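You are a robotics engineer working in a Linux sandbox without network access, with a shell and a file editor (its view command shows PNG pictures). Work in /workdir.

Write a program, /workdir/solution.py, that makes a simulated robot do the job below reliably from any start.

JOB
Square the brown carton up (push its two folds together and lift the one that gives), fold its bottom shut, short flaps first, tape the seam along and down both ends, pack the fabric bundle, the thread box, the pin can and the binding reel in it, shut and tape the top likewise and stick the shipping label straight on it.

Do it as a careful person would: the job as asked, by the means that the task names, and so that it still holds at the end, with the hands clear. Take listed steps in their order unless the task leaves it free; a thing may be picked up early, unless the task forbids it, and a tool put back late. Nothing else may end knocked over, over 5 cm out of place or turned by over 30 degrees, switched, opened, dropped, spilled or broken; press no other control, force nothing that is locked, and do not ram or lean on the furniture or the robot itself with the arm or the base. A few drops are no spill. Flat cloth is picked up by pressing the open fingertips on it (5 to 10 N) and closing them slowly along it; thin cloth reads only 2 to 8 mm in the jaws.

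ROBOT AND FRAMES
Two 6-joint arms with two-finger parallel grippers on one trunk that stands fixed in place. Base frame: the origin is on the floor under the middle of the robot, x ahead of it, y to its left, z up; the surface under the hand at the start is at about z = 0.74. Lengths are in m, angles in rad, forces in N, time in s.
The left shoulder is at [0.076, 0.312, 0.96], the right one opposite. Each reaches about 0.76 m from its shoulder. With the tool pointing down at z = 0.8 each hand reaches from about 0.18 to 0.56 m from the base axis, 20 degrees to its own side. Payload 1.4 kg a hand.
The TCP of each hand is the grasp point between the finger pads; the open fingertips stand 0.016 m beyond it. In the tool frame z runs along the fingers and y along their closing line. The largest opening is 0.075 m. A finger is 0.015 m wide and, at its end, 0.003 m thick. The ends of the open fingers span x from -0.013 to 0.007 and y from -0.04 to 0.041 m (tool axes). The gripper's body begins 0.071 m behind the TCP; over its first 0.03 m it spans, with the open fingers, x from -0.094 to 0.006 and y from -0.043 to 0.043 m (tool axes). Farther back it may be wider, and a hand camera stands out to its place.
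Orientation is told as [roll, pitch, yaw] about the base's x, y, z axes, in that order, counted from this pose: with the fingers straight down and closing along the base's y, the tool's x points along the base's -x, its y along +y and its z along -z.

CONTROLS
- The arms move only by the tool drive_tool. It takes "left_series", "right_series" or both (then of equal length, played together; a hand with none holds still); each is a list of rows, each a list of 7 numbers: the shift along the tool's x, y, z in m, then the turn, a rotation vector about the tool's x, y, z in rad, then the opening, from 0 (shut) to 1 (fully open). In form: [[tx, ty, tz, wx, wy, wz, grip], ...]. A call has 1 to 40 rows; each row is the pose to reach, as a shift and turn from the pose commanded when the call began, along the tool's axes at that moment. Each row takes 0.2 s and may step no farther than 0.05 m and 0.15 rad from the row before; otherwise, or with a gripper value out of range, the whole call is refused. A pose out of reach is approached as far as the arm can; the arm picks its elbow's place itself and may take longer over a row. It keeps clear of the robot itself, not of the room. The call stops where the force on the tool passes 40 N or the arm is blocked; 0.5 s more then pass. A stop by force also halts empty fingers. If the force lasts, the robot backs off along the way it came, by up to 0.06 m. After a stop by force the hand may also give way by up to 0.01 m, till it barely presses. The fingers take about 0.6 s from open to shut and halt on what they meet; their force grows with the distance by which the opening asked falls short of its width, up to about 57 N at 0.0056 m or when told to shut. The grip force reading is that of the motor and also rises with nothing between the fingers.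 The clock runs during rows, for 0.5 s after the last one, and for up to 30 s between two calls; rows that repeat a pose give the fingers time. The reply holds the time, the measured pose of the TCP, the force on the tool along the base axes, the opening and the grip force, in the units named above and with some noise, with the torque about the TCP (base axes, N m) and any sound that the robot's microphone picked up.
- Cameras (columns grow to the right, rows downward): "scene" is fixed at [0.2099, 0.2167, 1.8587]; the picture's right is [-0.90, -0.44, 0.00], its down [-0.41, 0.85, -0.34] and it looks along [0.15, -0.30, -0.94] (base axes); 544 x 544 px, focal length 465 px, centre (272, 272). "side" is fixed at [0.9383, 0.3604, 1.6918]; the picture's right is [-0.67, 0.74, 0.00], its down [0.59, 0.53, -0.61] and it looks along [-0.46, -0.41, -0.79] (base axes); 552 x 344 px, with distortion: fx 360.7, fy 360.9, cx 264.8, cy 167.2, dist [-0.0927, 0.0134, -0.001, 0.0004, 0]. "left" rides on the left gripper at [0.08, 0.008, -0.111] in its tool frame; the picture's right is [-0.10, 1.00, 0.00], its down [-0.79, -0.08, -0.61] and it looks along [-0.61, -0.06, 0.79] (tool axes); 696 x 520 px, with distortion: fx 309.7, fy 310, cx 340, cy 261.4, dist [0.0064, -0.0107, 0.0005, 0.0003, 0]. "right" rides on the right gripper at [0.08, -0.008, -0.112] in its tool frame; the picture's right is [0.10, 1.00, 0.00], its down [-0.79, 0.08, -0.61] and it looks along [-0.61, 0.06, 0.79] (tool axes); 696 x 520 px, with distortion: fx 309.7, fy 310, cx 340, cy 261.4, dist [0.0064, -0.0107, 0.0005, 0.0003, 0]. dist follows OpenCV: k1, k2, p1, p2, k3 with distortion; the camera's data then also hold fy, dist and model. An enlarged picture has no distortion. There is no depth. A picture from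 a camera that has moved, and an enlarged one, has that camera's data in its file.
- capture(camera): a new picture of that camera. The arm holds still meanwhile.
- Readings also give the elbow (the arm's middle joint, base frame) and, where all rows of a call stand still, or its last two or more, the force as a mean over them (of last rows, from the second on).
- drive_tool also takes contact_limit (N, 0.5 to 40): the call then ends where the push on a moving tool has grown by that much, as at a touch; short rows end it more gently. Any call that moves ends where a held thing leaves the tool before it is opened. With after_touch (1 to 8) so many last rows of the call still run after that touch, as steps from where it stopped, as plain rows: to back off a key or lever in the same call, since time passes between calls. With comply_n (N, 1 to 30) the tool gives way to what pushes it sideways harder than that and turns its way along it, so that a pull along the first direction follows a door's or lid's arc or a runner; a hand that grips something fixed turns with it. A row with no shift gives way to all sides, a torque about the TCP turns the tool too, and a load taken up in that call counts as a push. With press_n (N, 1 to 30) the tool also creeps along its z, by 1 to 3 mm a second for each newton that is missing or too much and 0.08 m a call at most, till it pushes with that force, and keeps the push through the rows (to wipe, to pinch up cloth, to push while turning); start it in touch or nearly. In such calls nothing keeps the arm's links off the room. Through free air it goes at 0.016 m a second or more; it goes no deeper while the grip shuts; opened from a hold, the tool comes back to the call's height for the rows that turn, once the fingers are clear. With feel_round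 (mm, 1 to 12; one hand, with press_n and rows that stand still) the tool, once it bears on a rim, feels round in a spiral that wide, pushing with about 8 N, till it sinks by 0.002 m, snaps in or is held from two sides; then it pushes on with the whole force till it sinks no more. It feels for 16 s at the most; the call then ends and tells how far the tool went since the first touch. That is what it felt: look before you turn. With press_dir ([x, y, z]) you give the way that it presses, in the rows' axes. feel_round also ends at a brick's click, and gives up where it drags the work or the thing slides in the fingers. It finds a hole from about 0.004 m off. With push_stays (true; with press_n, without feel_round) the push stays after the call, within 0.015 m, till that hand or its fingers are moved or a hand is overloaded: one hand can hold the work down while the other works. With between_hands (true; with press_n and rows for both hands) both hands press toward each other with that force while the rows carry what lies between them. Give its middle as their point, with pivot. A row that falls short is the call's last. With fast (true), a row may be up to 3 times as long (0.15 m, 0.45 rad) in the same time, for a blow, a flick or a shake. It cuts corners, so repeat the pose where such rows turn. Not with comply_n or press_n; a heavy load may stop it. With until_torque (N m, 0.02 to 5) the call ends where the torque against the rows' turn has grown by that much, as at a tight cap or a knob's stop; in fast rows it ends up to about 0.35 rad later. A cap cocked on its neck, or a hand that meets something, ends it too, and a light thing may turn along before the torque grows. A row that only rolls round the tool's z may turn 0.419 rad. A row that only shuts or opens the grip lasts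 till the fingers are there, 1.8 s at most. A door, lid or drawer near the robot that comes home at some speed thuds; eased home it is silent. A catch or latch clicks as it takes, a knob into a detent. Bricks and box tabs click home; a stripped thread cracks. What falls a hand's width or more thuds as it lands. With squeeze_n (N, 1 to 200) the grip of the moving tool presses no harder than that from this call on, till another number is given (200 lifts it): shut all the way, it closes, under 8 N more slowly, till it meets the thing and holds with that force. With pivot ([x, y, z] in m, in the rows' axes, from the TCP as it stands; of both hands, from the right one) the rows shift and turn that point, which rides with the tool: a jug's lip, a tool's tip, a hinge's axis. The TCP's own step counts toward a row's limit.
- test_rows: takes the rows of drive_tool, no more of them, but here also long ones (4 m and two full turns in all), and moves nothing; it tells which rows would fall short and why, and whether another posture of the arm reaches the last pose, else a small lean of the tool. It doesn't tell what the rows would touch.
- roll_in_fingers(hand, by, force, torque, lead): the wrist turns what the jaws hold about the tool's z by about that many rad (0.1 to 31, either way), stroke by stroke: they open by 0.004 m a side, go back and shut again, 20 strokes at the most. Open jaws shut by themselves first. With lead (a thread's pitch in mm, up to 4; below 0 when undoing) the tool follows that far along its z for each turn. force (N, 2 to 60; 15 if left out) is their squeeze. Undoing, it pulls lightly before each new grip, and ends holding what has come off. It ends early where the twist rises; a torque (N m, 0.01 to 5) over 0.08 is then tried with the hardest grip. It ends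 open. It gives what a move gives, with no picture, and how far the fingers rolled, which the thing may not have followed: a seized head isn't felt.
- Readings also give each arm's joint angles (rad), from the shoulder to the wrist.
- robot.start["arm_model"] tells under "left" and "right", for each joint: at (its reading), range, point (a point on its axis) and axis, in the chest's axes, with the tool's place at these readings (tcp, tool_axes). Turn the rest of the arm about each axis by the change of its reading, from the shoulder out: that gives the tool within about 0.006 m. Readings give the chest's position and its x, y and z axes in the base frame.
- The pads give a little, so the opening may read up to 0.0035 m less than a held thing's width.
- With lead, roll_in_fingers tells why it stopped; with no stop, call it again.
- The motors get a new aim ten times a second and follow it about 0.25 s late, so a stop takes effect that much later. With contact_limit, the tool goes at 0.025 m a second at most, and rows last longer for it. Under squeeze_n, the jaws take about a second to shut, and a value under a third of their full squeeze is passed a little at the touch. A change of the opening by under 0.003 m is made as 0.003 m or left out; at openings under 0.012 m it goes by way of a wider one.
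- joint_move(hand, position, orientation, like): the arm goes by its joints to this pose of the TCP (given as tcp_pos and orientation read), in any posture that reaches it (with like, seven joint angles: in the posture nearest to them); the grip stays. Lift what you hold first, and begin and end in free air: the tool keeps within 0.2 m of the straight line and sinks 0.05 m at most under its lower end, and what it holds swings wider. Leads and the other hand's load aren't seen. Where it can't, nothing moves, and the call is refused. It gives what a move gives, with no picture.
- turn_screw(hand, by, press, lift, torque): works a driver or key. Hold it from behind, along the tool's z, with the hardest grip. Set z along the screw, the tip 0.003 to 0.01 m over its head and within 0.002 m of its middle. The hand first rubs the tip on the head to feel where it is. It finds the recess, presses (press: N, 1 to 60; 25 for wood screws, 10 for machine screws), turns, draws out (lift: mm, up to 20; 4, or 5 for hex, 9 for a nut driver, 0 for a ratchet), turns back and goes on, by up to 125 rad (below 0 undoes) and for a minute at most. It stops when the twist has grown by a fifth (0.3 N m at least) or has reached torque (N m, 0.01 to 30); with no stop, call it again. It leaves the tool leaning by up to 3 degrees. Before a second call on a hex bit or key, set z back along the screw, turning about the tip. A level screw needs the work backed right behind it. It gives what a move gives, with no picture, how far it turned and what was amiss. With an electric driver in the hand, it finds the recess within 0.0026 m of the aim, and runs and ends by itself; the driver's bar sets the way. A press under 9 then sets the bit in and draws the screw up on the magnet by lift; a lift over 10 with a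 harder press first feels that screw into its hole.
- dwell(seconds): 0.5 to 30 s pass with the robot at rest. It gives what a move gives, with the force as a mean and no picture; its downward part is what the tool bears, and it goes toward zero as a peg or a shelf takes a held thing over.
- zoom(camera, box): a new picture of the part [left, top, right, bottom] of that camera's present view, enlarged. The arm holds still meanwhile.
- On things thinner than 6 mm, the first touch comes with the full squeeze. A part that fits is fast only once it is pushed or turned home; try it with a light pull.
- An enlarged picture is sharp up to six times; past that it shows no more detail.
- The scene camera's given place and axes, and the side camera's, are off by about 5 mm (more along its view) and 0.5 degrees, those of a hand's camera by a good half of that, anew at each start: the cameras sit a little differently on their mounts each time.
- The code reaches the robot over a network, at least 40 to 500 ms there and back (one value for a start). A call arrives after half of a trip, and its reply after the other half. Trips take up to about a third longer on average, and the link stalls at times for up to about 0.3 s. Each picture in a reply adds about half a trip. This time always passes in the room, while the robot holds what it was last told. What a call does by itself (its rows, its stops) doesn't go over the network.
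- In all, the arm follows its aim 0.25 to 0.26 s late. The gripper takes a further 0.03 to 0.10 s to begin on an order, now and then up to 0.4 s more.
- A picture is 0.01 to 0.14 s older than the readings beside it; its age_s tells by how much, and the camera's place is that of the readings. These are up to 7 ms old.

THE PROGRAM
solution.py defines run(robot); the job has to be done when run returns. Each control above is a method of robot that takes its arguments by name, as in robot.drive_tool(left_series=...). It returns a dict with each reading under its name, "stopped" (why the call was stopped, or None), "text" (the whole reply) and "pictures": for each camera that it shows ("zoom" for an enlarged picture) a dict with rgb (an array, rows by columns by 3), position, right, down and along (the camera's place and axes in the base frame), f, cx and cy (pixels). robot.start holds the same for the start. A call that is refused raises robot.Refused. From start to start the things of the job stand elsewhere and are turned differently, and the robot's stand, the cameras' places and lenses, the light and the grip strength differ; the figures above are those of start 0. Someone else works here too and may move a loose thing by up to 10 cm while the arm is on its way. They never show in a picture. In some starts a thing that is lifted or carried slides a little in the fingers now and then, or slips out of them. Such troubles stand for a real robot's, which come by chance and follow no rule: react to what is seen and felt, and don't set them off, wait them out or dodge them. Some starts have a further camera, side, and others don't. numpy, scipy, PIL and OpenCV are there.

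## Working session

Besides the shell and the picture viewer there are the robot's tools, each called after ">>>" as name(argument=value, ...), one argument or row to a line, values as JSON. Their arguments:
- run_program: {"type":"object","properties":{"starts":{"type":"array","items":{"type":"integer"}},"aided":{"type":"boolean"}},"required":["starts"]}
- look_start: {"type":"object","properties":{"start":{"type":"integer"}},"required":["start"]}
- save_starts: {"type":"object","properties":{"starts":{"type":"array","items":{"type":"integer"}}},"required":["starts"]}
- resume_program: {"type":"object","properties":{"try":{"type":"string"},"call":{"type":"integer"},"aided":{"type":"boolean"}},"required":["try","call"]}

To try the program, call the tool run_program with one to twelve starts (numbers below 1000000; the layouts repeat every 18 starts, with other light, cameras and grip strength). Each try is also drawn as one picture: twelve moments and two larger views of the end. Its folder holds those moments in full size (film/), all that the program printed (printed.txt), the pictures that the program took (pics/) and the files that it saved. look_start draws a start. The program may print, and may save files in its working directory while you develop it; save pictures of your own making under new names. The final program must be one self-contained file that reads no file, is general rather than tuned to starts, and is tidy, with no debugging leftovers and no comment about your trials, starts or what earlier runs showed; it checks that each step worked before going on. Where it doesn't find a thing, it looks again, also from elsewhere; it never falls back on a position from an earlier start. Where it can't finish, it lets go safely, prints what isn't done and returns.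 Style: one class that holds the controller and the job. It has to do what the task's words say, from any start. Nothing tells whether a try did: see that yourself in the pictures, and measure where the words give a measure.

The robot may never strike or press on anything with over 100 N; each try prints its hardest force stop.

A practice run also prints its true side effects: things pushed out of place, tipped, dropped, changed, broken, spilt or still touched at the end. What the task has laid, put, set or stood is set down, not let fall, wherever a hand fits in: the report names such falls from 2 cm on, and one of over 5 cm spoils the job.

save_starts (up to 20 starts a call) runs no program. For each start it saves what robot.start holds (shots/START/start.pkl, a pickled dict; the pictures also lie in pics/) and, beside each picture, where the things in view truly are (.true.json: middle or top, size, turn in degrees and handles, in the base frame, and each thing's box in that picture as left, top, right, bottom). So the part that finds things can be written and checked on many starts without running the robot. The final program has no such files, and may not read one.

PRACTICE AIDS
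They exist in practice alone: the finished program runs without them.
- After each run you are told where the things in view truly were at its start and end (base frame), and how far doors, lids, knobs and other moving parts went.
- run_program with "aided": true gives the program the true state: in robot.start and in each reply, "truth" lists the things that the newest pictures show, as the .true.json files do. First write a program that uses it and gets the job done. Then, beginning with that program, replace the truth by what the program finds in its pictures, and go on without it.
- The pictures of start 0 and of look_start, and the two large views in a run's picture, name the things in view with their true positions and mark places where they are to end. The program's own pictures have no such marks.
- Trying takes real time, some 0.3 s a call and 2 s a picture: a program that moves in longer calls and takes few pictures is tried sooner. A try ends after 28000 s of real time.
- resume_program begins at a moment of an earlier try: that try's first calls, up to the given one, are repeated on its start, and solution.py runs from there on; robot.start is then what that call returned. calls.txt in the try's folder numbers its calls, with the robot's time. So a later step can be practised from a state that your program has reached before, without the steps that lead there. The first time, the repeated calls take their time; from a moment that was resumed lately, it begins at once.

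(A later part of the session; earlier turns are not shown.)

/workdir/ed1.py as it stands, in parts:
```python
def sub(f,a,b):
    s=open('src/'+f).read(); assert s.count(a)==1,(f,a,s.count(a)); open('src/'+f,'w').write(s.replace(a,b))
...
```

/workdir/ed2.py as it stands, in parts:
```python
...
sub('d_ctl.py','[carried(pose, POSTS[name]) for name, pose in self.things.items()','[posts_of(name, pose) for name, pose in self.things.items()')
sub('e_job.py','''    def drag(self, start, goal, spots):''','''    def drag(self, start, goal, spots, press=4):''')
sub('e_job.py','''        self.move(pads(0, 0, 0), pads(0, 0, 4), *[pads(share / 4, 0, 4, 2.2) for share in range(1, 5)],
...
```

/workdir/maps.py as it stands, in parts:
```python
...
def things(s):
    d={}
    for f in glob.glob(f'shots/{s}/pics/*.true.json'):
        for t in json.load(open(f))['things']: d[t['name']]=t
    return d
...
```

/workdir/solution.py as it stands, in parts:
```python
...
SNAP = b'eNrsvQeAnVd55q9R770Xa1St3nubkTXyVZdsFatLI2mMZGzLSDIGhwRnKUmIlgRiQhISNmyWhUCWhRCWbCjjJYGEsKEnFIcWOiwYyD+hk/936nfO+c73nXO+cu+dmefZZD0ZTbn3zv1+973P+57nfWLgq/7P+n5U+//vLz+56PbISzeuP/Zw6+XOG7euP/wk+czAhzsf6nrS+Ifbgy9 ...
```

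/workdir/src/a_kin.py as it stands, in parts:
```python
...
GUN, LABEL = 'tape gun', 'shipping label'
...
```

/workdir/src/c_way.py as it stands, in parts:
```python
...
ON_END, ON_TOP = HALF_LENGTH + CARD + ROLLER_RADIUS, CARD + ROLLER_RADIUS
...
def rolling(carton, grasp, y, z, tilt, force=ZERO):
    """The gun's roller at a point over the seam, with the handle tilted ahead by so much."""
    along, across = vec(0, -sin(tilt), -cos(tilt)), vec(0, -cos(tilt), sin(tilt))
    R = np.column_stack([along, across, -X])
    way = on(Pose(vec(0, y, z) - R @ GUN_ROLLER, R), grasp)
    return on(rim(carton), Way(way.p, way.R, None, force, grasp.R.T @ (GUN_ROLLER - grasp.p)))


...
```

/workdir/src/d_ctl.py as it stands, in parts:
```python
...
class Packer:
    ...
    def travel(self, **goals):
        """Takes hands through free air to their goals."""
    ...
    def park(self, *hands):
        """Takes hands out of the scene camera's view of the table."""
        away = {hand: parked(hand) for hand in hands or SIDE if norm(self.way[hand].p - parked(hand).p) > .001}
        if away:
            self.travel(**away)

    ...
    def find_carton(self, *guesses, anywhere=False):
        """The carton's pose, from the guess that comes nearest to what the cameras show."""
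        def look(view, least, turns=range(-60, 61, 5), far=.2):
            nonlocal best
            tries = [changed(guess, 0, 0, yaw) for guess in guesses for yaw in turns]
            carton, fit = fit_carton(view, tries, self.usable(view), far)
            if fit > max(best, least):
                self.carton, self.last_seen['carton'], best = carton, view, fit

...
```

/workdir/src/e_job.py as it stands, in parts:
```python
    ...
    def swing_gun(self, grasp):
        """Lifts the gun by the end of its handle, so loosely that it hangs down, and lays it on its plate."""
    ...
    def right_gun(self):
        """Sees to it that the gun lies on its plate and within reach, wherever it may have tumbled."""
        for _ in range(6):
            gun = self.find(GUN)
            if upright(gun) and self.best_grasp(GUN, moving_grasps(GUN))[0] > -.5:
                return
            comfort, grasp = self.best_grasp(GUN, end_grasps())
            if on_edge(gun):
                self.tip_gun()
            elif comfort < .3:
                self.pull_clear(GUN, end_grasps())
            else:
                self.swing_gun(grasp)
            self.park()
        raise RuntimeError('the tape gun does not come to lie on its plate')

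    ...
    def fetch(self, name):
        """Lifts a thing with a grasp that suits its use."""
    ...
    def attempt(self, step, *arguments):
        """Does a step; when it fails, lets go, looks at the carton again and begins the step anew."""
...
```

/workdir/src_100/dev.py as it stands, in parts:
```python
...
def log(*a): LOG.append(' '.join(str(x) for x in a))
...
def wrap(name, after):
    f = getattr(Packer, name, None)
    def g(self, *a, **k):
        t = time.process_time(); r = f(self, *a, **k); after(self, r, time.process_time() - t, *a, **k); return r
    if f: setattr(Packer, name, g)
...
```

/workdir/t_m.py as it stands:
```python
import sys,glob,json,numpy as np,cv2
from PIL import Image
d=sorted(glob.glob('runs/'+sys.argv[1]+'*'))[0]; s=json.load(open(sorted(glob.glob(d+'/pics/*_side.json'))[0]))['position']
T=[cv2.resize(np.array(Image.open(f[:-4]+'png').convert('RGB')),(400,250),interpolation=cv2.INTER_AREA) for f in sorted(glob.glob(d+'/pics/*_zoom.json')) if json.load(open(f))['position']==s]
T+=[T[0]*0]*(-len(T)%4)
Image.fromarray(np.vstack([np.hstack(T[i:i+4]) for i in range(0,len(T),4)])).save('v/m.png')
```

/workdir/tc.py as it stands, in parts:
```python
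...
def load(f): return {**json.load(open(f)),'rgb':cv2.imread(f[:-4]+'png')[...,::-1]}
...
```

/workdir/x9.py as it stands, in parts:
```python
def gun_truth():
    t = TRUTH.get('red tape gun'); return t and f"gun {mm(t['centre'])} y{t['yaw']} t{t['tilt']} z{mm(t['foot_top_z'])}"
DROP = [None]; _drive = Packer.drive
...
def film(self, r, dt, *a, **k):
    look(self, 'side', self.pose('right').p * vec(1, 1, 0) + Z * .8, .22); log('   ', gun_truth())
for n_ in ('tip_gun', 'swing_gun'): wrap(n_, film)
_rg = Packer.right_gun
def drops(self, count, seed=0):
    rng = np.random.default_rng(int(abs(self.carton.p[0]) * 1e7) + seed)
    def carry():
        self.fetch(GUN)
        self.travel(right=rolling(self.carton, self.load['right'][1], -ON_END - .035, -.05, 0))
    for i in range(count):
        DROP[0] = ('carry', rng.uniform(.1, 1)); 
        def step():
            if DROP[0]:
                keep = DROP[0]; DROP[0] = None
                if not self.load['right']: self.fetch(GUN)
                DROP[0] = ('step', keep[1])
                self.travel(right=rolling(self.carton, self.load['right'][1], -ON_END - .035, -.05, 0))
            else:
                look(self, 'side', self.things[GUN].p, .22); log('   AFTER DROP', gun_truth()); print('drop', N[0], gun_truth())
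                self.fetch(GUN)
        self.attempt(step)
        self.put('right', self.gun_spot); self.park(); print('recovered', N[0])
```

```bash
cd /workdir && cut -c1-170 runs/105_start270/log.txt | sed 's/C\[[^=]*$//' | head -230
```

```text
== !drops(self,3) @205
209   SEEN thread box [485 345] y82 true [493 341 755] y-98.0 t0
209   SEEN pin can [317 -273] y135 true [317 -277 753] y-61.0 t0
209   SEEN binding reel [307 -432] y0 true [306 -437 757] y66.0 t0
209   SEEN fabric bundle [396 437] y90 true [407 436 756] y90.0 t0
209   SEEN tape gun [429 -458] y-80 true [423 -459 769] y-82.0 t0
== step @209
210   SEEN tape gun [429 -457] y-80 true [423 -459 769] y-82.0 t0
211 travel  r[402 -415 803] e[-1 -2 0] r0 o60.0 
212   like 0.83 [-6 0 0]
213 pick  r[394 -414 752] e[-3 -1 -1] r0 o60.0 
214 grip  r[393 -414 751] e[-5 -1 -3] r1 o21.7 
215 pick  r[394 -414 803] e[-3 -1 0] r1 o21.7 
216 travel  r[607 -140 891] e[31 4 36] r7 o37.6 
  DROPPED
FAILED RuntimeError('a thing has slipped out of the jaws')
217 let_go  r[613 -144 1049] e[-6 2 -29] r6 o52.8 
218 let_go  r[573 -188 1051] e[-8 3 -38] r8 o52.8 
219 travel  r[180 -547 1000] e[6 -2 10] r6 o52.8 
220 anchor  r[173 -547 994] e[-1 -2 4] r1 o52.8 
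221   SEEN 
225   SEEN thread box [485 345] y83 true [493 341 755] y-98.0 t0
225   SEEN pin can [317 -273] y135 true [317 -277 753] y-61.0 t0
225   SEEN binding reel [307 -432] y0 true [306 -437 757] y66.0 t0
225   SEEN fabric bundle [396 437] y90 true [407 436 756] y90.0 t0
225   SEEN tape gun [664 -81] y-135 true [671 -82 769] y-136.0 t0
226   SEEN tape gun [663 -81] y-136 true [671 -82 769] y-136.0 t0
227 travel  r[653 -111 835] e[4 -1 5] r1 o0.0 
228 drag  r[535 -301 796] e[11 26 -4] r4 o0.0 
229 drag  r[512 -340 796] e[-13 -13 -4] r4 o0.0 
230 drag  r[522 -333 828] e[-2 -6 -2] r2 o0.0 
231 travel  r[174 -544 990] e[0 1 0] r0 o0.0 
232   SEEN tape gun [539 -312] y-158 true [547 -320 769] y-158.0 t0
233 travel  r[651 -248 809] e[0 0 3] r0 o74.9 
234 swing_gun  r[651 -245 757] e[-1 3 2] r0 o74.9 
235 grip  r[651 -245 753] e[0 3 -3] r1 o22.4 
236 swing_gun  r[661 -244 997] e[9 4 -58] r5 o0.0 
237 let_go  r[661 -245 998] e[1 -1 1] r0 o14.8 
238 let_go  r[621 -256 1037] e[0 1 -2] r0 o14.8 
239 travel  l[172 545 989] e[-2 0 -1] r1 o0.8 r[173 -544 987] e[-1 1 -3] r1 o14.8 
240 anchor  l[172 545 989] e[-2 0 -1] r1 o0.8 
241 anchor  r[172 -542 987] e[-2 3 -3] r1 o14.8 
242   SEEN 
246   SEEN thread box [485 345] y83 true [493 341 755] y-98.0 t0
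246   SEEN pin can [317 -273] y135 true [317 -277 753] y-61.0 t0
246   SEEN binding reel [307 -432] y0 true [306 -437 757] y66.0 t0
246   SEEN fabric bundle [396 437] y90 true [407 436 756] y90.0 t0
246   SEEN tape gun [598 -208] y-146 true [606 -210 769] y-147.0 t0
247   SEEN tape gun [596 -204] y-146 true [606 -210 769] y-147.0 t0
248 travel  r[575 -231 831] e[-3 -1 1] r0 o0.0 
249 drag  r[501 -267 797] e[-9 -19 -3] r5 o0.0 
250 drag  r[510 -251 830] e[0 -3 0] r1 o0.0 
251 travel  r[174 -545 989] e[0 0 -1] r0 o0.0 
252   SEEN tape gun [523 -240] y-153 true [532 -246 769] y-154.0 t0
253 travel  r[631 -168 806] e[1 -1 1] r0 o74.5 
254 swing_gun  r[629 -165 758] e[0 2 2] r0 o74.5 
255 grip  r[629 -166 751] e[-1 1 -4] r1 o22.0 
256 swing_gun  r[631 -164 1030] e[1 3 -26] r2 o22.0 
257 swing_gun  r[629 -164 1054] e[-1 2 -1] r1 o22.0 
258 swing_gun  r[508 -324 1025] e[-1 -3 -5] r1 o22.0 
259 grip  r[507 -324 1024] e[-3 -3 -6] r2 o21.7 
260 swing_gun  r[510 -318 975] e[-3 -3 -7] r2 o21.7 
261 swing_gun  r[428 -474 775] e[11 0 22] r2 o22.8 
262 swing_gun  r[422 -476 755] e[5 -2 1] r2 o22.4 
263 grip  r[418 -475 753] e[1 -1 0] r1 o60.4 
264 swing_gun  r[417 -475 803] e[0 -1 0] r0 o60.4 
    gun [478 -369 769] y57.0 t0 z[740 798]
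267 travel  r[174 -545 989] e[0 0 -1] r0 o60.4 
268   SEEN tape gun [477 -354] y59 true [478 -369 769] y57.0 t0
  SPOT tape gun [400 -440] -80 6s
269 travel  r[461 -420 863] e[2 0 -1] r0 o60.4 
270   like 0.84 [-4 2 0]
271 pick  r[453 -417 753] e[-2 1 -1] r0 o60.4 
272 grip  r[456 -418 752] e[1 0 -2] r1 o21.7 
273 pick  r[456 -416 800] e[1 2 -4] r0 o21.7 
274 travel  r[392 -406 802] e[-2 -1 0] r1 o21.7 
275 put  r[402 -421 763] e[8 -16 11] r5 o22.0 
276 put  r[400 -421 760] e[6 -16 8] r5 o21.7 
277 grip  r[398 -407 755] e[4 -2 3] r1 o59.7 
278 put  r[394 -405 802] e[0 0 0] r1 o59.7 
279 travel  r[176 -543 989] e[2 2 -1] r0 o59.7 
280   SEEN tape gun [435 -474] y-80 true [431 -476 769] y-81.0 t0
== step @280
   AFTER DROP gun [431 -476 769] y-81.0 t0 z[740 798]
283   SEEN tape gun [435 -474] y-80 true [431 -476 769] y-81.0 t0
284 travel  r[406 -430 803] e[-3 1 0] r0 o59.7 
285   like 0.80 [-6 0 0]
286 pick  r[402 -430 753] e[-1 0 -1] r0 o59.7 
287 grip  r[401 -430 751] e[-1 0 -2] r0 o21.7 
288 pick  r[401 -431 802] e[-2 -1 -2] r1 o21.7 
289 travel  r[394 -424 800] e[-3 -2 -1] r0 o21.7 
290 put  r[394 -422 752] e[-3 0 0] r0 o21.7 
291 put  r[393 -422 751] e[-4 0 -1] r0 o21.7 
292 grip  r[393 -422 751] e[-3 0 0] r0 o59.7 
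293 put  r[397 -422 801] e[0 0 -1] r0 o59.7 
294 travel  r[174 -544 989] e[0 1 -1] r1 o59.7 
298   SEEN thread box [485 344] y82 true [493 341 755] y-98.0 t0
298   SEEN pin can [317 -273] y135 true [317 -277 753] y-61.0 t0
298   SEEN binding reel [307 -432] y0 true [306 -437 757] y66.0 t0
298   SEEN fabric bundle [396 437] y90 true [407 436 756] y90.0 t0
298   SEEN tape gun [429 -467] y-80 true [423 -468 769] y-81.0 t0
== step @298
299   SEEN tape gun [429 -466] y-80 true [423 -468 769] y-81.0 t0
300 travel  r[402 -422 803] e[-2 0 -1] r0 o59.7 
301   like 0.82 [-6 2 0]
302 pick  r[396 -419 753] e[-1 1 -1] r0 o59.7 
303 grip  r[395 -420 752] e[-2 1 -2] r0 o21.7 
304 pick  r[395 -420 802] e[-2 0 -2] r1 o21.7 
305 travel  r[395 -599 930] e[-159 -492 75] r95 o37.6 
  DROPPED
FAILED RuntimeError('a thing has slipped out of the jaws')
306 let_go  r[407 -396 902] e[0 14 -13] r4 o52.8 
307 let_go  r[394 -386 959] e[-3 9 -14] r5 o52.8 
308 travel  l[173 541 992] e[-1 -4 2] r0 o0.8 r[173 -539 974] e[-1 6 -16] r5 o52.8 
309 anchor  l[173 541 991] e[-1 -4 1] r0 o0.8 
310 anchor  r[174 -544 983] e[0 1 -7] r2 o52.8 
311   SEEN 
315   SEEN thread box [485 345] y83 true [493 341 755] y-98.0 t0
315   SEEN pin can [316 -274] y135 true [317 -277 753] y-61.0 t0
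315   SEEN binding reel [307 -432] y0 true [306 -437 757] y66.0 t0
315   SEEN fabric bundle [396 437] y90 true [407 436 756] y90.0 t0
315   SEEN tape gun [405 -457] y-76 true [399 -459 769] y-77.0 t0
== step @315
   AFTER DROP gun [399 -459 769] y-77.0 t0 z[740 798]
318   SEEN tape gun [405 -457] y-76 true [399 -459 769] y-77.0 t0
319   SEEN tape gun [405 -458] y-76 true [399 -459 769] y-77.0 t0
  SPOT tape gun [400 -440] -80 6s
320 travel  r[374 -403 865] e[1 1 -1] r0 o58.9 
321   like 0.86 [-6 -10 0]
322 travel  r[366 -413 864] e[-1 0 -2] r0 o58.9 
323   like 0.87 [-2 2 0]
324 pick  r[364 -411 755] e[-1 0 -1] r0 o58.9 
325 grip  r[364 -411 755] e[-1 0 -1] r0 o21.7 
326 pick  r[363 -411 804] e[-3 0 -2] r1 o21.7 
327 travel  r[394 -408 805] e[-1 1 0] r0 o21.7 
328 put  r[393 -409 755] e[-1 1 0] r0 o21.7 
329 put  r[392 -408 755] e[-2 1 0] r0 o21.7 
330 grip  r[392 -409 755] e[-2 1 0] r0 o59.7 
331 put  r[396 -410 803] e[1 0 -1] r0 o59.7 
332 travel  r[174 -544 990] e[0 1 0] r0 o59.7 
333   SEEN tape gun [428 -457] y-80 true [424 -458 769] y-81.0 t0
334 travel  r[399 -414 804] e[-2 0 0] r0 o59.7 
335   like 0.80 [-6 0 0]
336 pick  r[394 -413 753] e[-1 0 0] r0 o59.7 
337 grip  r[393 -413 752] e[-2 0 -1] r0 o21.7 
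338 pick  r[394 -414 802] e[-1 0 -2] r1 o21.7 
339 travel  r[398 -422 803] e[1 0 1] r1 o21.7 
340 put  r[394 -422 753] e[-3 0 1] r1 o21.7 
341 put  r[394 -422 752] e[-3 0 0] r1 o21.7 
342 grip  r[395 -421 753] e[-2 1 0] r0 o59.7 
343 put  r[397 -422 802] e[0 1 0] r0 o59.7 
344 travel  r[174 -544 990] e[0 1 0] r0 o59.7 
348   SEEN thread box [485 345] y83 true [493 341 755] y-98.0 t0
348   SEEN pin can [317 -273] y135 true [317 -277 753] y-61.0 t0
348   SEEN binding reel [307 -432] y0 true [306 -437 757] y66.0 t0
348   SEEN fabric bundle [396 437] y90 true [407 436 756] y90.0 t0
348   SEEN tape gun [430 -464] y-79 true [424 -466 769] y-80.0 t0
== step @348
349   SEEN tape gun [431 -464] y-79 true [424 -466 769] y-80.0 t0
350 travel  r[404 -421 802] e[0 0 -1] r0 o59.7 
351   like 0.83 [-6 0 0]
352 pick  r[396 -420 753] e[-2 1 -1] r0 o59.7 
353 grip  r[394 -420 751] e[-3 1 -3] r1 o21.7 
354 pick  r[395 -421 802] e[-3 -1 -1] r1 o21.7 
355 travel  r[551 -325 826] e[-2 -218 -30] r35 o37.6 
  DROPPED
FAILED RuntimeError('a thing has slipped out of the jaws')
356 let_go  r[569 -223 964] e[-7 4 -22] r5 o52.8 
357 let_go  r[526 -250 992] e[-10 4 -28] r6 o52.8 
358 travel  l[175 547 990] e[1 2 0] r1 o0.8 r[168 -540 991] e[-6 5 1] r6 o52.8 
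359 anchor  l[176 547 990] e[2 2 0] r1 o0.8 
360 anchor  r[174 -547 988] e[0 -2 -2] r1 o52.8 
361   SEEN 
365   SEEN thread box [485 345] y83 true [493 341 755] y-98.0 t0
365   SEEN pin can [316 -274] y135 true [317 -277 753] y-61.0 t0
365   SEEN binding reel [307 -432] y0 true [306 -437 757] y66.0 t0
365   SEEN fabric bundle [396 437] y90 true [407 436 756] y90.0 t0
365   SEEN tape gun [550 -236] y-107 true [556 -238 769] y-108.0 t0
366   SEEN tape gun [550 -236] y-107 true [556 -238 769] y-108.0 t0
367 travel  r[550 -267 828] e[-2 1 -2] r0 o0.0 
368 drag  r[602 -363 796] e[0 -9 -4] r2 o0.0 
369 drag  r[599 -358 825] e[-3 -3 -5] r1 o0.0 
370 travel  r[174 -543 990] e[0 2 0] r0 o0.0 
371   SEEN tape gun [603 -329] y-119 true [609 -334 769] y-119.0 t0
372 travel  r[599 -360 832] e[1 1 2] r0 o0.0 
373 drag  r[548 -386 797] e[-11 -15 -3] r4 o0.0 
374 drag  r[556 -377 828] e[-3 -6 -2] r2 o0.0 
375 travel  r[174 -546 991] e[0 -1 1] r0 o0.0 
376   SEEN tape gun [557 -357] y-122 true [563 -361 769] y-122.0 t0
377 travel  r[609 -240 808] e[0 -2 3] r0 o74.9 
378 swing_gun  r[608 -237 757] e[0 1 2] r0 o74.9 
379 grip  r[609 -237 752] e[1 1 -3] r1 o22.4 
380 swing_gun  r[606 -236 1025] e[-2 2 -30] r5 o22.0 
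381 swing_gun  r[607 -235 1044] e[-2 3 -11] r2 o22.0 
382 swing_gun  r[507 -322 1025] e[-3 -1 -5] r1 o22.0 
383 grip  r[506 -324 1025] e[-3 -3 -6] r1 o21.7 
384 swing_gun  r[510 -319 974] e[-3 -4 -9] r2 o21.7 
385 swing_gun  r[428 -474 777] e[11 0 23] r3 o22.8 
386 swing_gun  r[422 -476 755] e[5 -2 2] r2 o22.4 
387 grip  r[420 -475 755] e[2 -1 1] r1 o60.4 
388 swing_gun  r[417 -473 803] e[0 1 -1] r0 o60.4 
    gun [483 -362 769] y57.0 t0 z[740 798]
391 travel  r[175 -545 989] e[1 0 -1] r0 o60.4 
392   SEEN tape gun [481 -346] y62 true [483 -362 769] y57.0 t0
  SPOT tape gun [400 -440] -80 7s
393 travel  r[469 -413 866] e[4 0 3] r1 o60.4 
394   like 0.82 [-2 2 0]
395 pick  r[462 -410 754] e[-1 0 0] r0 o60.4 
396 grip  r[463 -409 751] e[-1 1 -2] r0 o21.7 
397 pick  r[463 -407 800] e[-1 3 -3] r1 o21.7 
398 travel  r[391 -404 799] e[-3 1 -2] r1 o21.7 
399 put  r[393 -406 752] e[-1 -1 1] r1 o21.7 
400 put  r[392 -407 751] e[-1 -2 0] r1 o21.7 
401 grip  r[393 -407 751] e[-1 -2 0] r1 o59.7 
402 put  r[392 -407 800] e[-2 -1 -1] r1 o59.7 
403 travel  r[173 -546 990] e[-1 -1 0] r0 o59.7 
404   SEEN tape gun [427 -456] y-80 true [424 -458 769] y-81.0 t0
== step @404
   AFTER DROP gun [424 -458 769] y-81.0 t0 z[740 798]
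407   SEEN tape gun [430 -456] y-80 true [424 -458 769] y-81.0 t0
408 travel  r[401 -411 805] e[-2 1 1] r0 o59.7 
409   like 0.82 [-6 0 0]
410 pick  r[396 -412 753] e[-2 1 0] r0 o59.7 
411 grip  r[395 -412 753] e[-2 1 0] r0 o21.7 
412 pick  r[395 -413 802] e[-2 0 -1] r1 o21.7 
413 travel  r[397 -423 803] e[0 -1 0] r0 o21.7 
414 put  r[395 -422 754] e[-2 -1 1] r1 o21.7 
415 put  r[394 -423 753] e[-3 -2 0] r1 o21.7 
416 grip  r[394 -422 754] e[-3 -1 0] r1 o59.7 
417 put  r[397 -424 803] e[0 -2 0] r1 o59.7 
```

```bash
cd /workdir && python3 t_m.py 105
```

```text
(no output)
```

View /workdir/v/m.png

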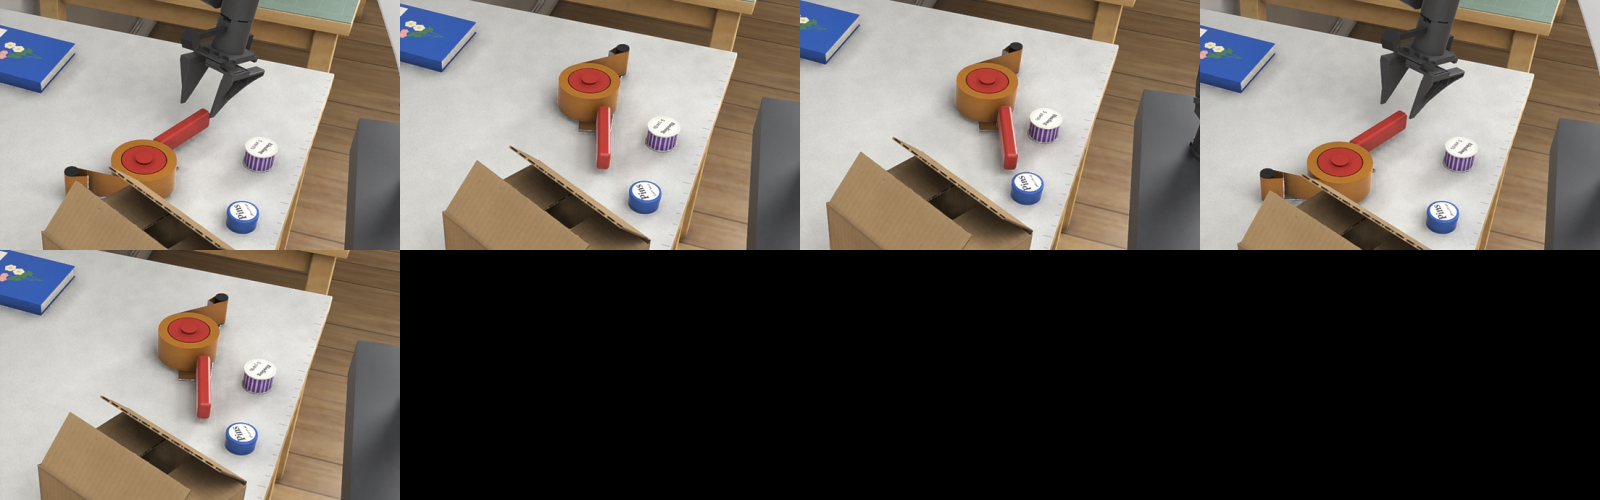

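```bash
cd /workdir && cut -c1-230 runs/105_start270/log.txt | sed -n '230,330p'; grep -n "^236\|^228\|^261\|^275" runs/105_start270/log.txt | cut -c1-400
```

```text
417 put  r[397 -424 803] e[0 -2 0] r1 o59.7 C[432 -12 862] y59 t90 s88 lb89 rb89 fb45 bb46 
418 travel  r[173 -544 989] e[-1 1 -1] r0 o59.7 C[432 -12 862] y59 t90 s88 lb89 rb89 fb45 bb46 
== !job(self,'tape',stop='lay_on_side') @418
422   SEEN thread box [485 345] y83 true [493 341 755] y-98.0 t0
422   SEEN pin can [317 -273] y135 true [317 -277 753] y-61.0 t0
422   SEEN binding reel [307 -432] y0 true [306 -437 757] y66.0 t0
422   SEEN fabric bundle [396 437] y90 true [407 436 756] y90.0 t0
422   SEEN tape gun [430 -465] y-79 true [424 -467 769] y-81.0 t0
== tape @422
423   SEEN tape gun [430 -465] y-79 true [424 -467 769] y-81.0 t0
424 travel  r[402 -423 804] e[-2 -1 1] r0 o59.7 C[432 -12 862] y59 t90 s88 lb89 rb89 fb45 bb46 
425   like 0.82 [-6 0 0]
426 pick  r[395 -422 753] e[-2 0 -1] r0 o59.7 C[432 -12 862] y59 t90 s88 lb89 rb89 fb45 bb46 
427 grip  r[395 -423 753] e[-3 -1 -1] r0 o21.7 C[432 -12 862] y59 t90 s88 lb89 rb89 fb45 bb46 
428 pick  r[396 -423 802] e[-2 -1 -1] r1 o21.7 C[432 -12 862] y59 t90 s88 lb89 rb89 fb45 bb46 
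429 travel  l[394 5 978] e[1 0 -2] r0 o74.9 C[432 -12 862] y59 t90 s88 lb89 rb89 fb45 bb46 
430 hold_seam  l[388 5 901] e[-5 0 -9] r1 o74.5 C[432 -12 862] y59 t90 s88 lb90 rb90 fb90 bb90 
431 travel  r[551 -108 854] e[-4 -1 -2] r1 o21.7 C[432 -12 862] y59 t90 s88 lb90 rb90 fb90 bb90 
432   hub [ 1.9 -0.5  2. ]
433 roll  r[517 -84 850] e[-8 3 -6] r2 o21.7 C[432 -12 862] y59 t90 s88 lb90 rb90 fb90 bb90  ROLLER [-2 -109 -56]
434 roll  r[519 -82 895] e[-2 -1 -6] r1 o21.7 C[432 -12 862] y59 t90 s88 lb90 rb90 fb90 bb90  ROLLER [-2 -116 -10]
FAILED RuntimeError('no tape is heard to unroll on the right end')
435 let_go  l[395 0 913] e[6 -4 12] r2 o74.9 r[558 -87 1086] e[2 -1 4] r2 o21.7 C[432 -12 862] y59 t90 s88 lb90 rb90 fb89 bb90 
436 let_go  r[556 -88 1131] e[0 -2 -1] r1 o21.7 C[432 -12 862] y59 t90 s88 lb90 rb90 fb88 bb89 
437 let_go  l[358 29 946] e[2 2 0] r0 o74.9 C[426 -11 862] y58 t90 s88 lb89 rb89 fb53 bb53 
438 travel  r[394 -416 801] e[-4 3 -2] r1 o21.7 C[426 -11 862] y58 t90 s88 lb89 rb89 fb53 bb53 
439 put  r[397 -423 756] e[-1 -4 3] r1 o21.7 C[426 -11 862] y58 t90 s88 lb89 rb89 fb53 bb53 
440 put  r[396 -422 754] e[-1 -3 2] r1 o21.7 C[426 -11 862] y58 t90 s88 lb89 rb89 fb53 bb53 
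441 grip  r[397 -422 754] e[-1 -3 2] r1 o59.7 C[426 -11 862] y58 t90 s88 lb89 rb89 fb53 bb53 
442 put  r[397 -422 802] e[-1 -3 0] r1 o59.7 C[426 -11 862] y58 t90 s88 lb89 rb89 fb53 bb53 
443 travel  l[172 545 990] e[-2 0 0] r0 o74.9 r[173 -544 990] e[-1 1 0] r0 o59.7 C[426 -11 862] y58 t90 s88 lb89 rb89 fb53 bb53 
444   SEEN C[422 -7 862] y58.7 s90.0 up(47, 85, 47, 85) fit 0.74 true C[426 -11 862] y58 t90 s88 lb89 rb89 fb53 bb53 0s
448   SEEN thread box [485 345] y82 true [493 341 755] y-98.0 t0
448   SEEN pin can [317 -273] y135 true [317 -277 753] y-61.0 t0
448   SEEN binding reel [307 -432] y0 true [306 -437 757] y66.0 t0
448   SEEN fabric bundle [396 437] y90 true [407 436 756] y90.0 t0
448   SEEN tape gun [433 -465] y-77 true [427 -466 769] y-79.0 t0
== tape @448
449   SEEN tape gun [433 -464] y-78 true [427 -466 769] y-79.0 t0
450 travel  r[402 -422 801] e[-3 -1 -3] r0 o59.7 C[426 -11 862] y58 t90 s88 lb89 rb89 fb53 bb53 
451   like 0.82 [-6 0 0]
452 pick  r[397 -423 752] e[-3 -2 -2] r0 o59.7 C[426 -11 862] y58 t90 s88 lb89 rb89 fb53 bb53 
453 grip  r[395 -423 750] e[-4 -2 -4] r0 o21.7 C[426 -11 862] y58 t90 s88 lb89 rb89 fb53 bb53 
454 pick  r[397 -422 801] e[-2 -1 -2] r1 o21.7 C[426 -11 862] y58 t90 s88 lb89 rb89 fb53 bb53 
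455 travel  l[381 18 983] e[-2 1 2] r0 o74.9 C[426 -11 862] y58 t90 s88 lb89 rb89 fb53 bb53 
456 hold_seam  l[378 19 901] e[-5 2 -8] r1 o74.5 C[426 -11 862] y58 t90 s88 lb90 rb90 fb90 bb90 
457 travel  r[545 -87 854] e[-6 -1 -2] r1 o21.7 C[426 -11 862] y58 t90 s88 lb90 rb90 fb90 bb90 
458   hub [ 2.3 -0.5  2.7]
459 roll  r[521 -69 851] e[-1 -2 -4] r1 o21.7 C[426 -11 862] y58 t90 s88 lb90 rb90 fb90 bb90  ROLLER [-2 -117 -54]
460 roll  r[520 -71 890] e[-3 -5 -11] r2 o21.7 C[426 -11 862] y58 t90 s88 lb90 rb90 fb90 bb90 heard: rip  ROLLER [-6 -117 -15]
461 roll  r[520 -65 917] e[-3 1 -2] r1 o21.7 C[426 -11 862] y58 t90 s88 lb90 rb90 fb90 bb90 heard: rip  ROLLER [0 -114 12]
462 roll  r[493 -50 922] e[-30 16 -3] r6 o21.7 C[426 -11 862] y58 t90 s88 lb90 rb90 fb90 bb90  ROLLER [-2 -83 17]
463 roll  r[442 -18 919] e[2 -2 -2] r1 o21.7 C[426 -11 862] y58 t90 s88 lb90 rb90 fb90 bb90 heard: rip, rip, rip  ROLLER [-1 -23 14]
464 end_tape  l[385 20 943] e[1 2 -3] r0 o74.9 C[426 -11 862] y58 t90 s88 lb90 rb90 fb90 bb90 
465 end_tape  l[402 76 935] e[-1 -1 0] r0 o1.5 C[426 -11 862] y58 t90 s88 lb90 rb90 fb90 bb90 
466 end_tape  l[400 79 906] e[-3 2 -3] r1 o0.4 C[426 -11 862] y58 t90 s88 lb90 rb90 fb90 bb90 
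467 roll  r[374 25 922] e[25 -15 2] r10 o21.7 C[426 -11 862] y58 t90 s88 lb90 rb90 fb90 bb90 heard: rip, rip, rip, rip, rip 
468 roll  r[353 35 923] e[4 -5 2] r1 o21.7 C[426 -11 862] y58 t90 s88 lb90 rb90 fb90 bb90 heard: rip  ROLLER [-2 81 18]
469 roll  r[319 59 905] e[-2 2 -4] r1 o21.7 C[426 -11 862] y58 t90 s88 lb90 rb90 fb90 bb90 heard: rip  ROLLER [1 122 -1]
470 roll  r[326 47 891] e[3 -9 -3] r2 o21.7 C[426 -11 862] y58 t90 s88 lb90 rb90 fb90 bb90 heard: rip  ROLLER [-6 110 -15]
471 roll  r[327 47 845] e[4 -8 -1] r1 o21.7 C[426 -11 862] y58 t90 s88 lb90 rb90 fb90 bb90 heard: rip  ROLLER [-5 110 -61]
472 roll  r[331 54 856] e[10 -3 12] r3 o21.7 C[426 -11 862] y58 t90 s88 lb90 rb90 fb90 bb90 heard: snap  ROLLER [3 110 -50]
473 roll  r[295 70 846] e[-2 -1 -4] r1 o21.7 C[426 -11 862] y58 t90 s88 lb90 rb90 fb90 bb90  ROLLER [-2 148 -59]
474 cut_tape  r[296 71 952] e[-1 0 -4] r0 o21.7 C[426 -11 862] y58 t90 s88 lb90 rb90 fb90 bb90 
475 cut_tape  l[403 76 946] e[0 -1 1] r1 o22.8 C[427 -10 862] y58 t90 s88 lb90 rb90 fb90 bb90 
476 travel  l[176 546 988] e[2 1 -2] r1 o22.8 C[427 -10 862] y58 t90 s88 lb90 rb90 fb90 bb90 
477 cut_tape  r[550 -83 952] e[-1 0 -3] r1 o21.7 C[427 -10 862] y58 t90 s88 lb90 rb90 fb90 bb90 
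478 travel  r[394 -420 798] e[-3 1 -1] r1 o21.7 C[427 -10 862] y58 t90 s88 lb90 rb90 fb90 bb90 
479 put  r[397 -424 753] e[0 -3 4] r1 o21.7 C[427 -10 862] y58 t90 s88 lb90 rb90 fb90 bb90 
480 put  r[396 -425 752] e[-2 -3 2] r1 o21.7 C[427 -10 862] y58 t90 s88 lb90 rb90 fb90 bb90 
481 grip  r[395 -424 751] e[-2 -3 2] r2 o59.7 C[427 -10 862] y58 t90 s88 lb90 rb90 fb90 bb90 
482 put  r[396 -424 801] e[-1 -3 1] r1 o59.7 C[427 -10 862] y58 t90 s88 lb90 rb90 fb90 bb90 
483 travel  r[174 -545 990] e[0 0 0] r0 o59.7 C[427 -10 862] y58 t90 s88 lb90 rb90 fb90 bb90 
484   SEEN C[423 -7 862] y58.6 s90.0 up(90, 90, 90, 90) fit 0.75 true C[427 -10 862] y58 t90 s88 lb90 rb90 fb90 bb90 0s
484   taped 1.00
== end @484
29:228 drag  r[535 -301 796] e[11 26 -4] r4 o0.0 C[433 -24 862] y54 t90 s88 lb89 rb89 fb45 bb46 
37:236 swing_gun  r[661 -244 997] e[9 4 -58] r5 o0.0 C[433 -24 862] y54 t90 s88 lb89 rb89 fb45 bb46 stopped in row 33 (right hand): the held thing left the tool; the commanded pose is now the measured one stopped in row 33 (right hand): the held thing left the tool; the commanded pose is now the measured one
63:261 swing_gun  r[428 -474 775] e[11 0 22] r2 o22.8 C[433 -24 862] y54 t90 s88 lb89 rb89 fb45 bb46 
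77:275 put  r[402 -421 763] e[8 -16 11] r5 o22.0 C[433 -24 862] y54 t90 s88 lb89 rb89 fb45 bb46 
```

```bash
cd /workdir && grep -o "^[0-9]* [a-z_]* .*C\[[^]]*\] y[0-9]*" runs/105_start270/log.txt | awk '{k=$(NF-3) $(NF-2) $NF; if (k!=p) print; p=k}' | cut -c1-200
```

```text
211 travel  r[402 -415 803] e[-1 -2 0] r0 o60.0 C[462 -52 862] y50
216 travel  r[607 -140 891] e[31 4 36] r7 o37.6 C[460 -49 862] y50
227 travel  r[653 -111 835] e[4 -1 5] r1 o0.0 C[442 -23 862] y57
228 drag  r[535 -301 796] e[11 26 -4] r4 o0.0 C[433 -24 862] y54
382 swing_gun  r[507 -322 1025] e[-3 -1 -5] r1 o22.0 C[432 -12 862] y59
437 let_go  l[358 29 946] e[2 2 0] r0 o74.9 C[426 -11 862] y58
475 cut_tape  l[403 76 946] e[0 -1 1] r1 o22.8 C[427 -10 862] y58
```

```bash
cd /workdir && export OMP_NUM_THREADS=1 && python3 - <<'E'
from ed1 import sub
sub('e_job.py', """                self.swing_gun(grasp)
            self.park()
""", """                self.swing_gun(grasp)
            self.find_carton(self.carton)
""")
s=open('x9.py').read()
s=s[:s.index('def drops')]+'''def drops(self, count, seed=0):
    rng = np.random.default_rng(int(abs(self.carton.p[0]) * 1e7) + seed)
    for i in range(count):
        todo = [rng.uniform(.35, 1)]
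        def step():
            if todo:
                self.fetch(GUN); DROP[0] = ('step', todo.pop())
                self.travel(right=rolling(self.carton, self.load['right'][1], -ON_END - .035, -.05, 0))
        self.attempt(step); print('recovered', N[0])
def after_again(self, r, dt):
    if GUN in self.things:
        look(self, 'side' if 'side' in self.robot.start['pictures'] or SNAP else 'scene', self.things[GUN].p, .25); log('   AFTER DROP', gun_truth()); print('drop', N[0], gun_truth())
wrap('look_again', after_again)
'''
s=s.replace("look(self, 'side', self.pose","look(self, 'side' if 'side' in self.robot.start['pictures'] or SNAP else 'scene', self.pose")
open('x9.py','w').write(s)
E
python3 b.py "!job(self,stop='tape');!STOP.__setitem__(0,None);!drops(self,3);!job(self,'tape',stop='lay_on_side')" -x x9.py
```

```text
built 2320 lines
```

>>> run_program(
  starts=[265,266,274],
  aided=true,
)

```text
start 265: the program ran to its end; ended at 1117 s after 542 calls; force stops 0; side effects: wr carton front bottom is still touched; picture: runs/106_start265/film.png
truly, at the start (base frame, m): brown carton middle [0.491, -0.038, 0.742], turned -88.0 degrees; fabric bundle middle [0.422, 0.314, 0.756], turned -84.0 degrees; brown carton inside top [0.454, -0.039, 0.821], turned -88.0 degrees; thread box middle [0.502, 0.275, 0.755], turned -89.0 degrees; pin can middle [0.34, -0.222, 0.753], turned -51.0 degrees; binding reel middle [0.329, -0.363, 0.757], turned 93.0 degrees; shipping label middle [0.608, 0.28, 0.815], turned -102.0 degrees; brown carton back bottom flap middle [0.414, -0.197, 0.751], turned to 0.0 degrees (shut 90.0, open 0.0); brown carton front bottom flap middle [0.408, -0.041, 0.742], turned to 0.0 degrees (shut 90.0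, open 0.0); brown carton right bottom flap middle [0.419, -0.22, 0.744], turned to -0.0 degrees (shut 90.0, open 0.0); brown carton left bottom flap middle [0.411, -0.017, 0.748], turned to 0.0 degrees (shut 90.0, open 0.0); brown carton back wall middle [0.498, -0.193, 0.751], turned to 178.0 degrees (shut 90.0, open 0.0); brown carton right wall middle [0.498, -0.217, 0.744], turned to 2.0 degrees (shut 90.0, open 0.0); brown carton left wall middle [0.49, -0.014, 0.748], turned to 2.0 degrees (shut 90.0, open 0.0); brown carton back top flap middle [0.581, -0.19, 0.751], turned to 0.0 degrees (shut 90.0, open 0.0); brown carton right top flap middle [0.578, -0.214, 0.744], turned to -0.0 degrees (shut 90.0, open 0.0)
truly, at the end (base frame, m): brown carton middle [0.187, -0.053, 0.8], turned -90.0 degrees; fabric bundle middle [0.459, 0.382, 0.756], turned -149.0 degrees; thread box middle [0.575, 0.44, 0.755], turned -59.0 degrees; pin can middle [0.338, -0.224, 0.753], turned -51.0 degrees; binding reel middle [0.326, -0.358, 0.757], turned 95.0 degrees; shipping label middle [0.608, 0.28, 0.815], turned -102.0 degrees; red tape gun middle [0.379, -0.48, 0.769], turned -106.0 degrees; brown carton right wall middle [0.252, -0.152, 0.854], turned to 89.9 degrees (shut 90.0, open 0.0)
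truly, parts that move: brown carton back bottom flap turns from 90 (shut) to 0 (open) degrees: 0 at the start, -7.3 to 90.3 on the way, 51.3 at the end; brown carton front bottom flap turns from 90 (shut) to 0 (open) degrees: 0 at the start, -5.4 to 90.3 on the way, 34.9 at the end; brown carton right bottom flap turns from 90 (shut) to 0 (open) degrees: -0 at the start, -0 to 148 on the way, 87.1 at the end; brown carton left bottom flap turns from 90 (shut) to 0 (open) degrees: 0 at the start, -0.8 to 147.9 on the way, 87.2 at the end; brown carton back wall turns from 90 (shut) to 0 (open) degrees: 178 at the start, 45 to 178 on the way, 90 at the end; brown carton right wall turns from 90 (shut) to 0 (open) degrees: 2 at the start, 2 to 135 on the way, 89.9 at the end; brown carton left wall turns from 90 (shut) to 0 (open) degrees: 2 at the start, 2 to 135 on the way, 90 at the end; brown carton back top flap turns from 90 (shut) to 0 (open) degrees: 0 at the start, -1.9 to 4.2 on the way, -1.3 at the end
step 220 a thing has slipped out of the jaws
Trying again, as a thing has slipped out of the jaws.
drop 228 gun [460 -336 769] y-124.0 t0 z[740 798]
recovered 261
step 272 a thing has slipped out of the jaws
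Trying again, as a thing has slipped out of the jaws.
drop 280 gun [718 -9 789] y-96.0 t90 z[676 903]
recovered 284
step 349 a thing has slipped out of the jaws
Trying again, as a thing has slipped out of the jaws.
drop 357 gun [597 61 789] y-115.0 t90 z[676 903]
Trying again, as the jaws have missed the tape gun.
drop 395 gun [537 -9 769] y-142.0 t0 z[740 798]
Trying again, as a move was stopped in row 32 (right hand): the arm was blocked (hand on something outside); the commanded pose is now the measured one.
drop 412 gun [459 -81 769] y-136.0 t0 z[740 798]
recovered 446
tape 458 the long flaps do not lie level
Trying again, as the long flaps do not lie level.
drop 471 gun [384 -482 769] y-109.0 t0 z[740 798]
tape 483 the long flaps do not lie level
Trying again, as the long flaps do not lie level.
drop 496 gun [384 -481 769] y-108.0 t0 z[740 798]
tape 508 the long flaps do not lie level
Trying again, as the long flaps do not lie level.
drop 521 gun [381 -480 769] y-107.0 t0 z[740 798]
tape 533 the long flaps do not lie level
Stopped, as the long flaps do not lie level. Still to do: tape its bottom, pack it, shut its top, tape its top, stick the label on, put the tape gun back.

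start 266: the program ran to its end; ended at 940 s after 424 calls; force stops 1, the hardest at 40 N; side effects: wr gun is still touched; picture: runs/106_start266/film.png
truly, at the start (base frame, m): brown carton middle [0.516, 0.067, 0.742], turned -67.0 degrees; fabric bundle middle [0.509, 0.45, 0.756], turned 23.0 degrees; brown carton inside top [0.481, 0.053, 0.821], turned -67.0 degrees; thread box middle [0.574, 0.257, 0.755], turned -94.0 degrees; pin can middle [0.399, -0.131, 0.753], turned 34.0 degrees; binding reel middle [0.38, -0.292, 0.757], turned -103.0 degrees; shipping label middle [0.696, 0.252, 0.815], turned -69.0 degrees; brown carton front bottom flap middle [0.439, 0.035, 0.742], turned to 0.0 degrees (shut 90.0, open 0.0); brown carton left bottom flap middle [0.433, 0.059, 0.748], turned to 0.0 degrees (shut 90.0, open 0.0); brown carton back bottom flap middle [0.499, -0.109, 0.751], turned to 0.0 degrees (shut 90.0, open 0.0); brown carton left wall middle [0.507, 0.089, 0.748], turned to 2.0 degrees (shut 90.0, open 0.0); brown carton right bottom flap middle [0.511, -0.129, 0.744], turned to -0.0 degrees (shut 90.0, open 0.0); brown carton left top flap middle [0.58, 0.12, 0.748], turned to 0.0 degrees (shut 90.0, open 0.0); brown carton front top flap middle [0.593, 0.099, 0.742], turned to 0.0 degrees (shut 90.0, open 0.0); brown carton back wall middle [0.576, -0.077, 0.751], turned to 178.0 degrees (shut 90.0, open 0.0); label feeder middle [0.72, 0.262, 0.777], turned -69.0 degrees
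truly, at the end (base frame, m): brown carton middle [0.404, -0.074, 0.862], turned -38.0 degrees; fabric bundle middle [0.509, 0.45, 0.756], turned 23.0 degrees; brown carton inside top [0.454, -0.011, 0.9], turned -38.0 degrees; thread box middle [0.552, 0.325, 0.755], turned -86.0 degrees; pin can middle [0.566, -0.428, 0.753], turned -175.0 degrees; binding reel middle [0.38, -0.292, 0.757], turned -103.0 degrees; shipping label middle [0.696, 0.252, 0.815], turned -69.0 degrees; brown carton right top flap middle [0.537, -0.077, 0.783], turned to 0.8 degrees (shut 90.0, open 0.0); brown carton right wall middle [0.537, -0.077, 0.862], turned to 87.5 degrees (shut 90.0, open 0.0); red tape gun middle [0.574, -0.28, 0.767], turned -93.0 degrees; brown carton right bottom flap middle [0.507, -0.051, 0.903], turned to 88.7 degrees (shut 90.0, open 0.0); brown carton front top flap middle [0.405, -0.073, 0.779], turned to 0.8 degrees (shut 90.0, open 0.0); brown carton back top flap middle [0.508, 0.047, 0.779], turned to 0.8 degrees (shut 90.0, open 0.0); brown carton back wall middle [0.508, 0.047, 0.862], turned to 92.5 degrees (shut 90.0, open 0.0); brown carton front bottom flap middle [0.423, -0.051, 0.933], turned to 47.8 degrees (shut 90.0, open 0.0); brown carton back bottom flap middle [0.49, 0.025, 0.933], turned to 47.0 degrees (shut 90.0, open 0.0)
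truly, parts that move: brown carton front bottom flap turns from 90 (shut) to 0 (open) degrees: 0 at the start, -5.5 to 90.3 on the way, 47.8 at the end; brown carton left bottom flap turns from 90 (shut) to 0 (open) degrees: 0 at the start, -0.7 to 146.1 on the way, 88.7 at the end; brown carton back bottom flap turns from 90 (shut) to 0 (open) degrees: 0 at the start, -7.6 to 90.3 on the way, 47 at the end; brown carton left wall turns from 90 (shut) to 0 (open) degrees: 2 at the start, 2 to 135 on the way, 87.5 at the end; brown carton right bottom flap turns from 90 (shut) to 0 (open) degrees: -0 at the start, -0 to 144.5 on the way, 88.7 at the end; brown carton left top flap turns from 90 (shut) to 0 (open) degrees: 0 at the start, -1.3 to 0.3 on the way, -1.2 at the end; brown carton front top flap turns from 90 (shut) to 0 (open) degrees: 0 at the start, -2.6 to 2.5 on the way, 0.8 at the end; brown carton back wall turns from 90 (shut) to 0 (open) degrees: 178 at the start, 45 to 178 on the way, 92.5 at the end
make_room 70 the pin can has moved
Trying again, as the pin can has moved.
drop 76 gun [644 -239 769] y16.0 t0 z[740 798]
open_carton 123 a move was stopped in row 3 (right hand): the force on the tool passed
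Trying again, as a move was stopped in row 3 (right hand): the force on the tool passed its limit at 40 N (the readings are from after the stop); the commanded pose is now the measured one.
drop 132 gun [455 -437 769] y-99.0 t0 z[740 798]
step 239 a thing has slipped out of the jaws
Trying again, as a thing has slipped out of the jaws.
drop 247 gun [651 -236 767] y-104.0 t176 z[727 807]
recovered 287
step 298 a thing has slipped out of the jaws
Trying again, as a thing has slipped out of the jaws.
drop 306 gun [765 -188 767] y-104.0 t176 z[726 808]
recovered 310
step 350 a thing has slipped out of the jaws
Trying again, as a thing has slipped out of the jaws.
drop 358 gun [610 -378 769] y-28.0 t0 z[740 798]
step 382 a thing has slipped out of the jaws
Trying again, as a thing has slipped out of the jaws.
drop 390 gun [679 -289 767] y-74.0 t176 z[727 808]
Trying again, as the jaws have missed the tape gun.
drop 416 gun [569 -279 767] y-90.0 t176 z[727 808]
FAILED RuntimeError('the jaws have missed the tape gun')

start 274: the program ran to its end; ended at 439 s after 252 calls; force stops 1, the hardest at 40 N; side effects: none; picture: runs/106_start274/film.png
truly, at the start (base frame, m): brown carton middle [0.449, 0.078, 0.742], turned -89.0 degrees; fabric bundle middle [0.431, 0.345, 0.756], turned -139.0 degrees; brown carton inside top [0.411, 0.078, 0.821], turned -89.0 degrees; thread box middle [0.568, 0.265, 0.755], turned -95.0 degrees; pin can middle [0.378, -0.235, 0.753], turned -85.0 degrees; binding reel middle [0.378, -0.338, 0.757], turned -12.0 degrees; shipping label middle [0.672, 0.247, 0.815], turned -115.0 degrees; brown carton back bottom flap middle [0.368, -0.079, 0.751], turned to 0.0 degrees (shut 90.0, open 0.0); brown carton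 back wall middle [0.451, -0.077, 0.751], turned to 178.0 degrees (shut 90.0, open 0.0); brown carton front bottom flap middle [0.366, 0.077, 0.742], turned to 0.0 degrees (shut 90.0, open 0.0); brown carton left bottom flap middle [0.369, 0.101, 0.748], turned to 0.0 degrees (shut 90.0, open 0.0); brown carton left wall middle [0.449, 0.102, 0.748], turned to 2.0 degrees (shut 90.0, open 0.0); brown carton back top flap middle [0.534, -0.076, 0.751], turned to 0.0 degrees (shut 90.0, open 0.0); brown carton front top flap middle [0.532, 0.08, 0.742], turned to 0.0 degrees (shut 90.0, open 0.0); brown carton left top flap middle [0.528, 0.103, 0.748], turned to 0.0 degrees (shut 90.0, open 0.0); red tape gun middle [0.599, -0.28, 0.769], turned 1.0 degrees
truly, at the end (base frame, m): brown carton middle [0.413, -0.081, 0.862], turned -39.0 degrees; fabric bundle middle [0.431, 0.345, 0.756], turned -139.0 degrees; brown carton inside top [0.464, -0.019, 0.9], turned -39.0 degrees; thread box middle [0.622, 0.342, 0.755], turned -96.0 degrees; pin can middle [0.378, -0.235, 0.753], turned -85.0 degrees; binding reel middle [0.378, -0.338, 0.757], turned -12.0 degrees; shipping label middle [0.672, 0.247, 0.815], turned -115.0 degrees
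truly, parts that move: brown carton back bottom flap turns from 90 (shut) to 0 (open) degrees: 0 at the start, -8.1 to 90.3 on the way, 47 at the end; brown carton back wall turns from 90 (shut) to 0 (open) degrees: 178 at the start, 45 to 178 on the way, 92.5 at the end; brown carton front bottom flap turns from 90 (shut) to 0 (open) degrees: 0 at the start, -4.3 to 90.3 on the way, 47.7 at the end; brown carton left bottom flap turns from 90 (shut) to 0 (open) degrees: 0 at the start, 0 to 143.1 on the way, 88.7 at the end; brown carton left wall turns from 90 (shut) to 0 (open) degrees: 2 at the start, 2 to 135 on the way, 87.5 at the end; brown carton back top flap turns from 90 (shut) to 0 (open) degrees: 0 at the start, -0.1 to 3.3 on the way, 1.7 at the end; brown carton front top flap turns from 90 (shut) to 0 (open) degrees: 0 at the start, -4.9 to 2.3 on the way, 0.1 at the end; brown carton left top flap turns from 90 (shut) to 0 (open) degrees: 0 at the start, -1.3 to 0.3 on the way, -1.2 at the end
open_carton 91 a move was stopped in row 3 (right hand): the force on the tool passed
Trying again, as a move was stopped in row 3 (right hand): the force on the tool passed its limit at 40 N (the readings are from after the stop); the commanded pose is now the measured one.
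drop 100 gun [436 -444 769] y-121.0 t0 z[740 798]
step 207 a thing has slipped out of the jaws
Trying again, as a thing has slipped out of the jaws.
drop 215 gun [805 -352 767] y-149.0 t175 z[726 809]
recovered 219
step 225 a pose is out of reach of the right hand
Trying again, as a pose is out of reach of the right hand.
drop 228 gun [805 -352 767] y-149.0 t175 z[726 809]
step 234 a pose is out of reach of the right hand
Trying again, as a pose is out of reach of the right hand.
drop 237 gun [805 -352 767] y-149.0 t175 z[726 809]
step 243 a pose is out of reach of the right hand
Trying again, as a pose is out of reach of the right hand.
drop 246 gun [805 -352 767] y-149.0 t175 z[726 809]
step 252 a pose is out of reach of the right hand
FAILED RuntimeError('a pose is out of reach of the right hand')
```

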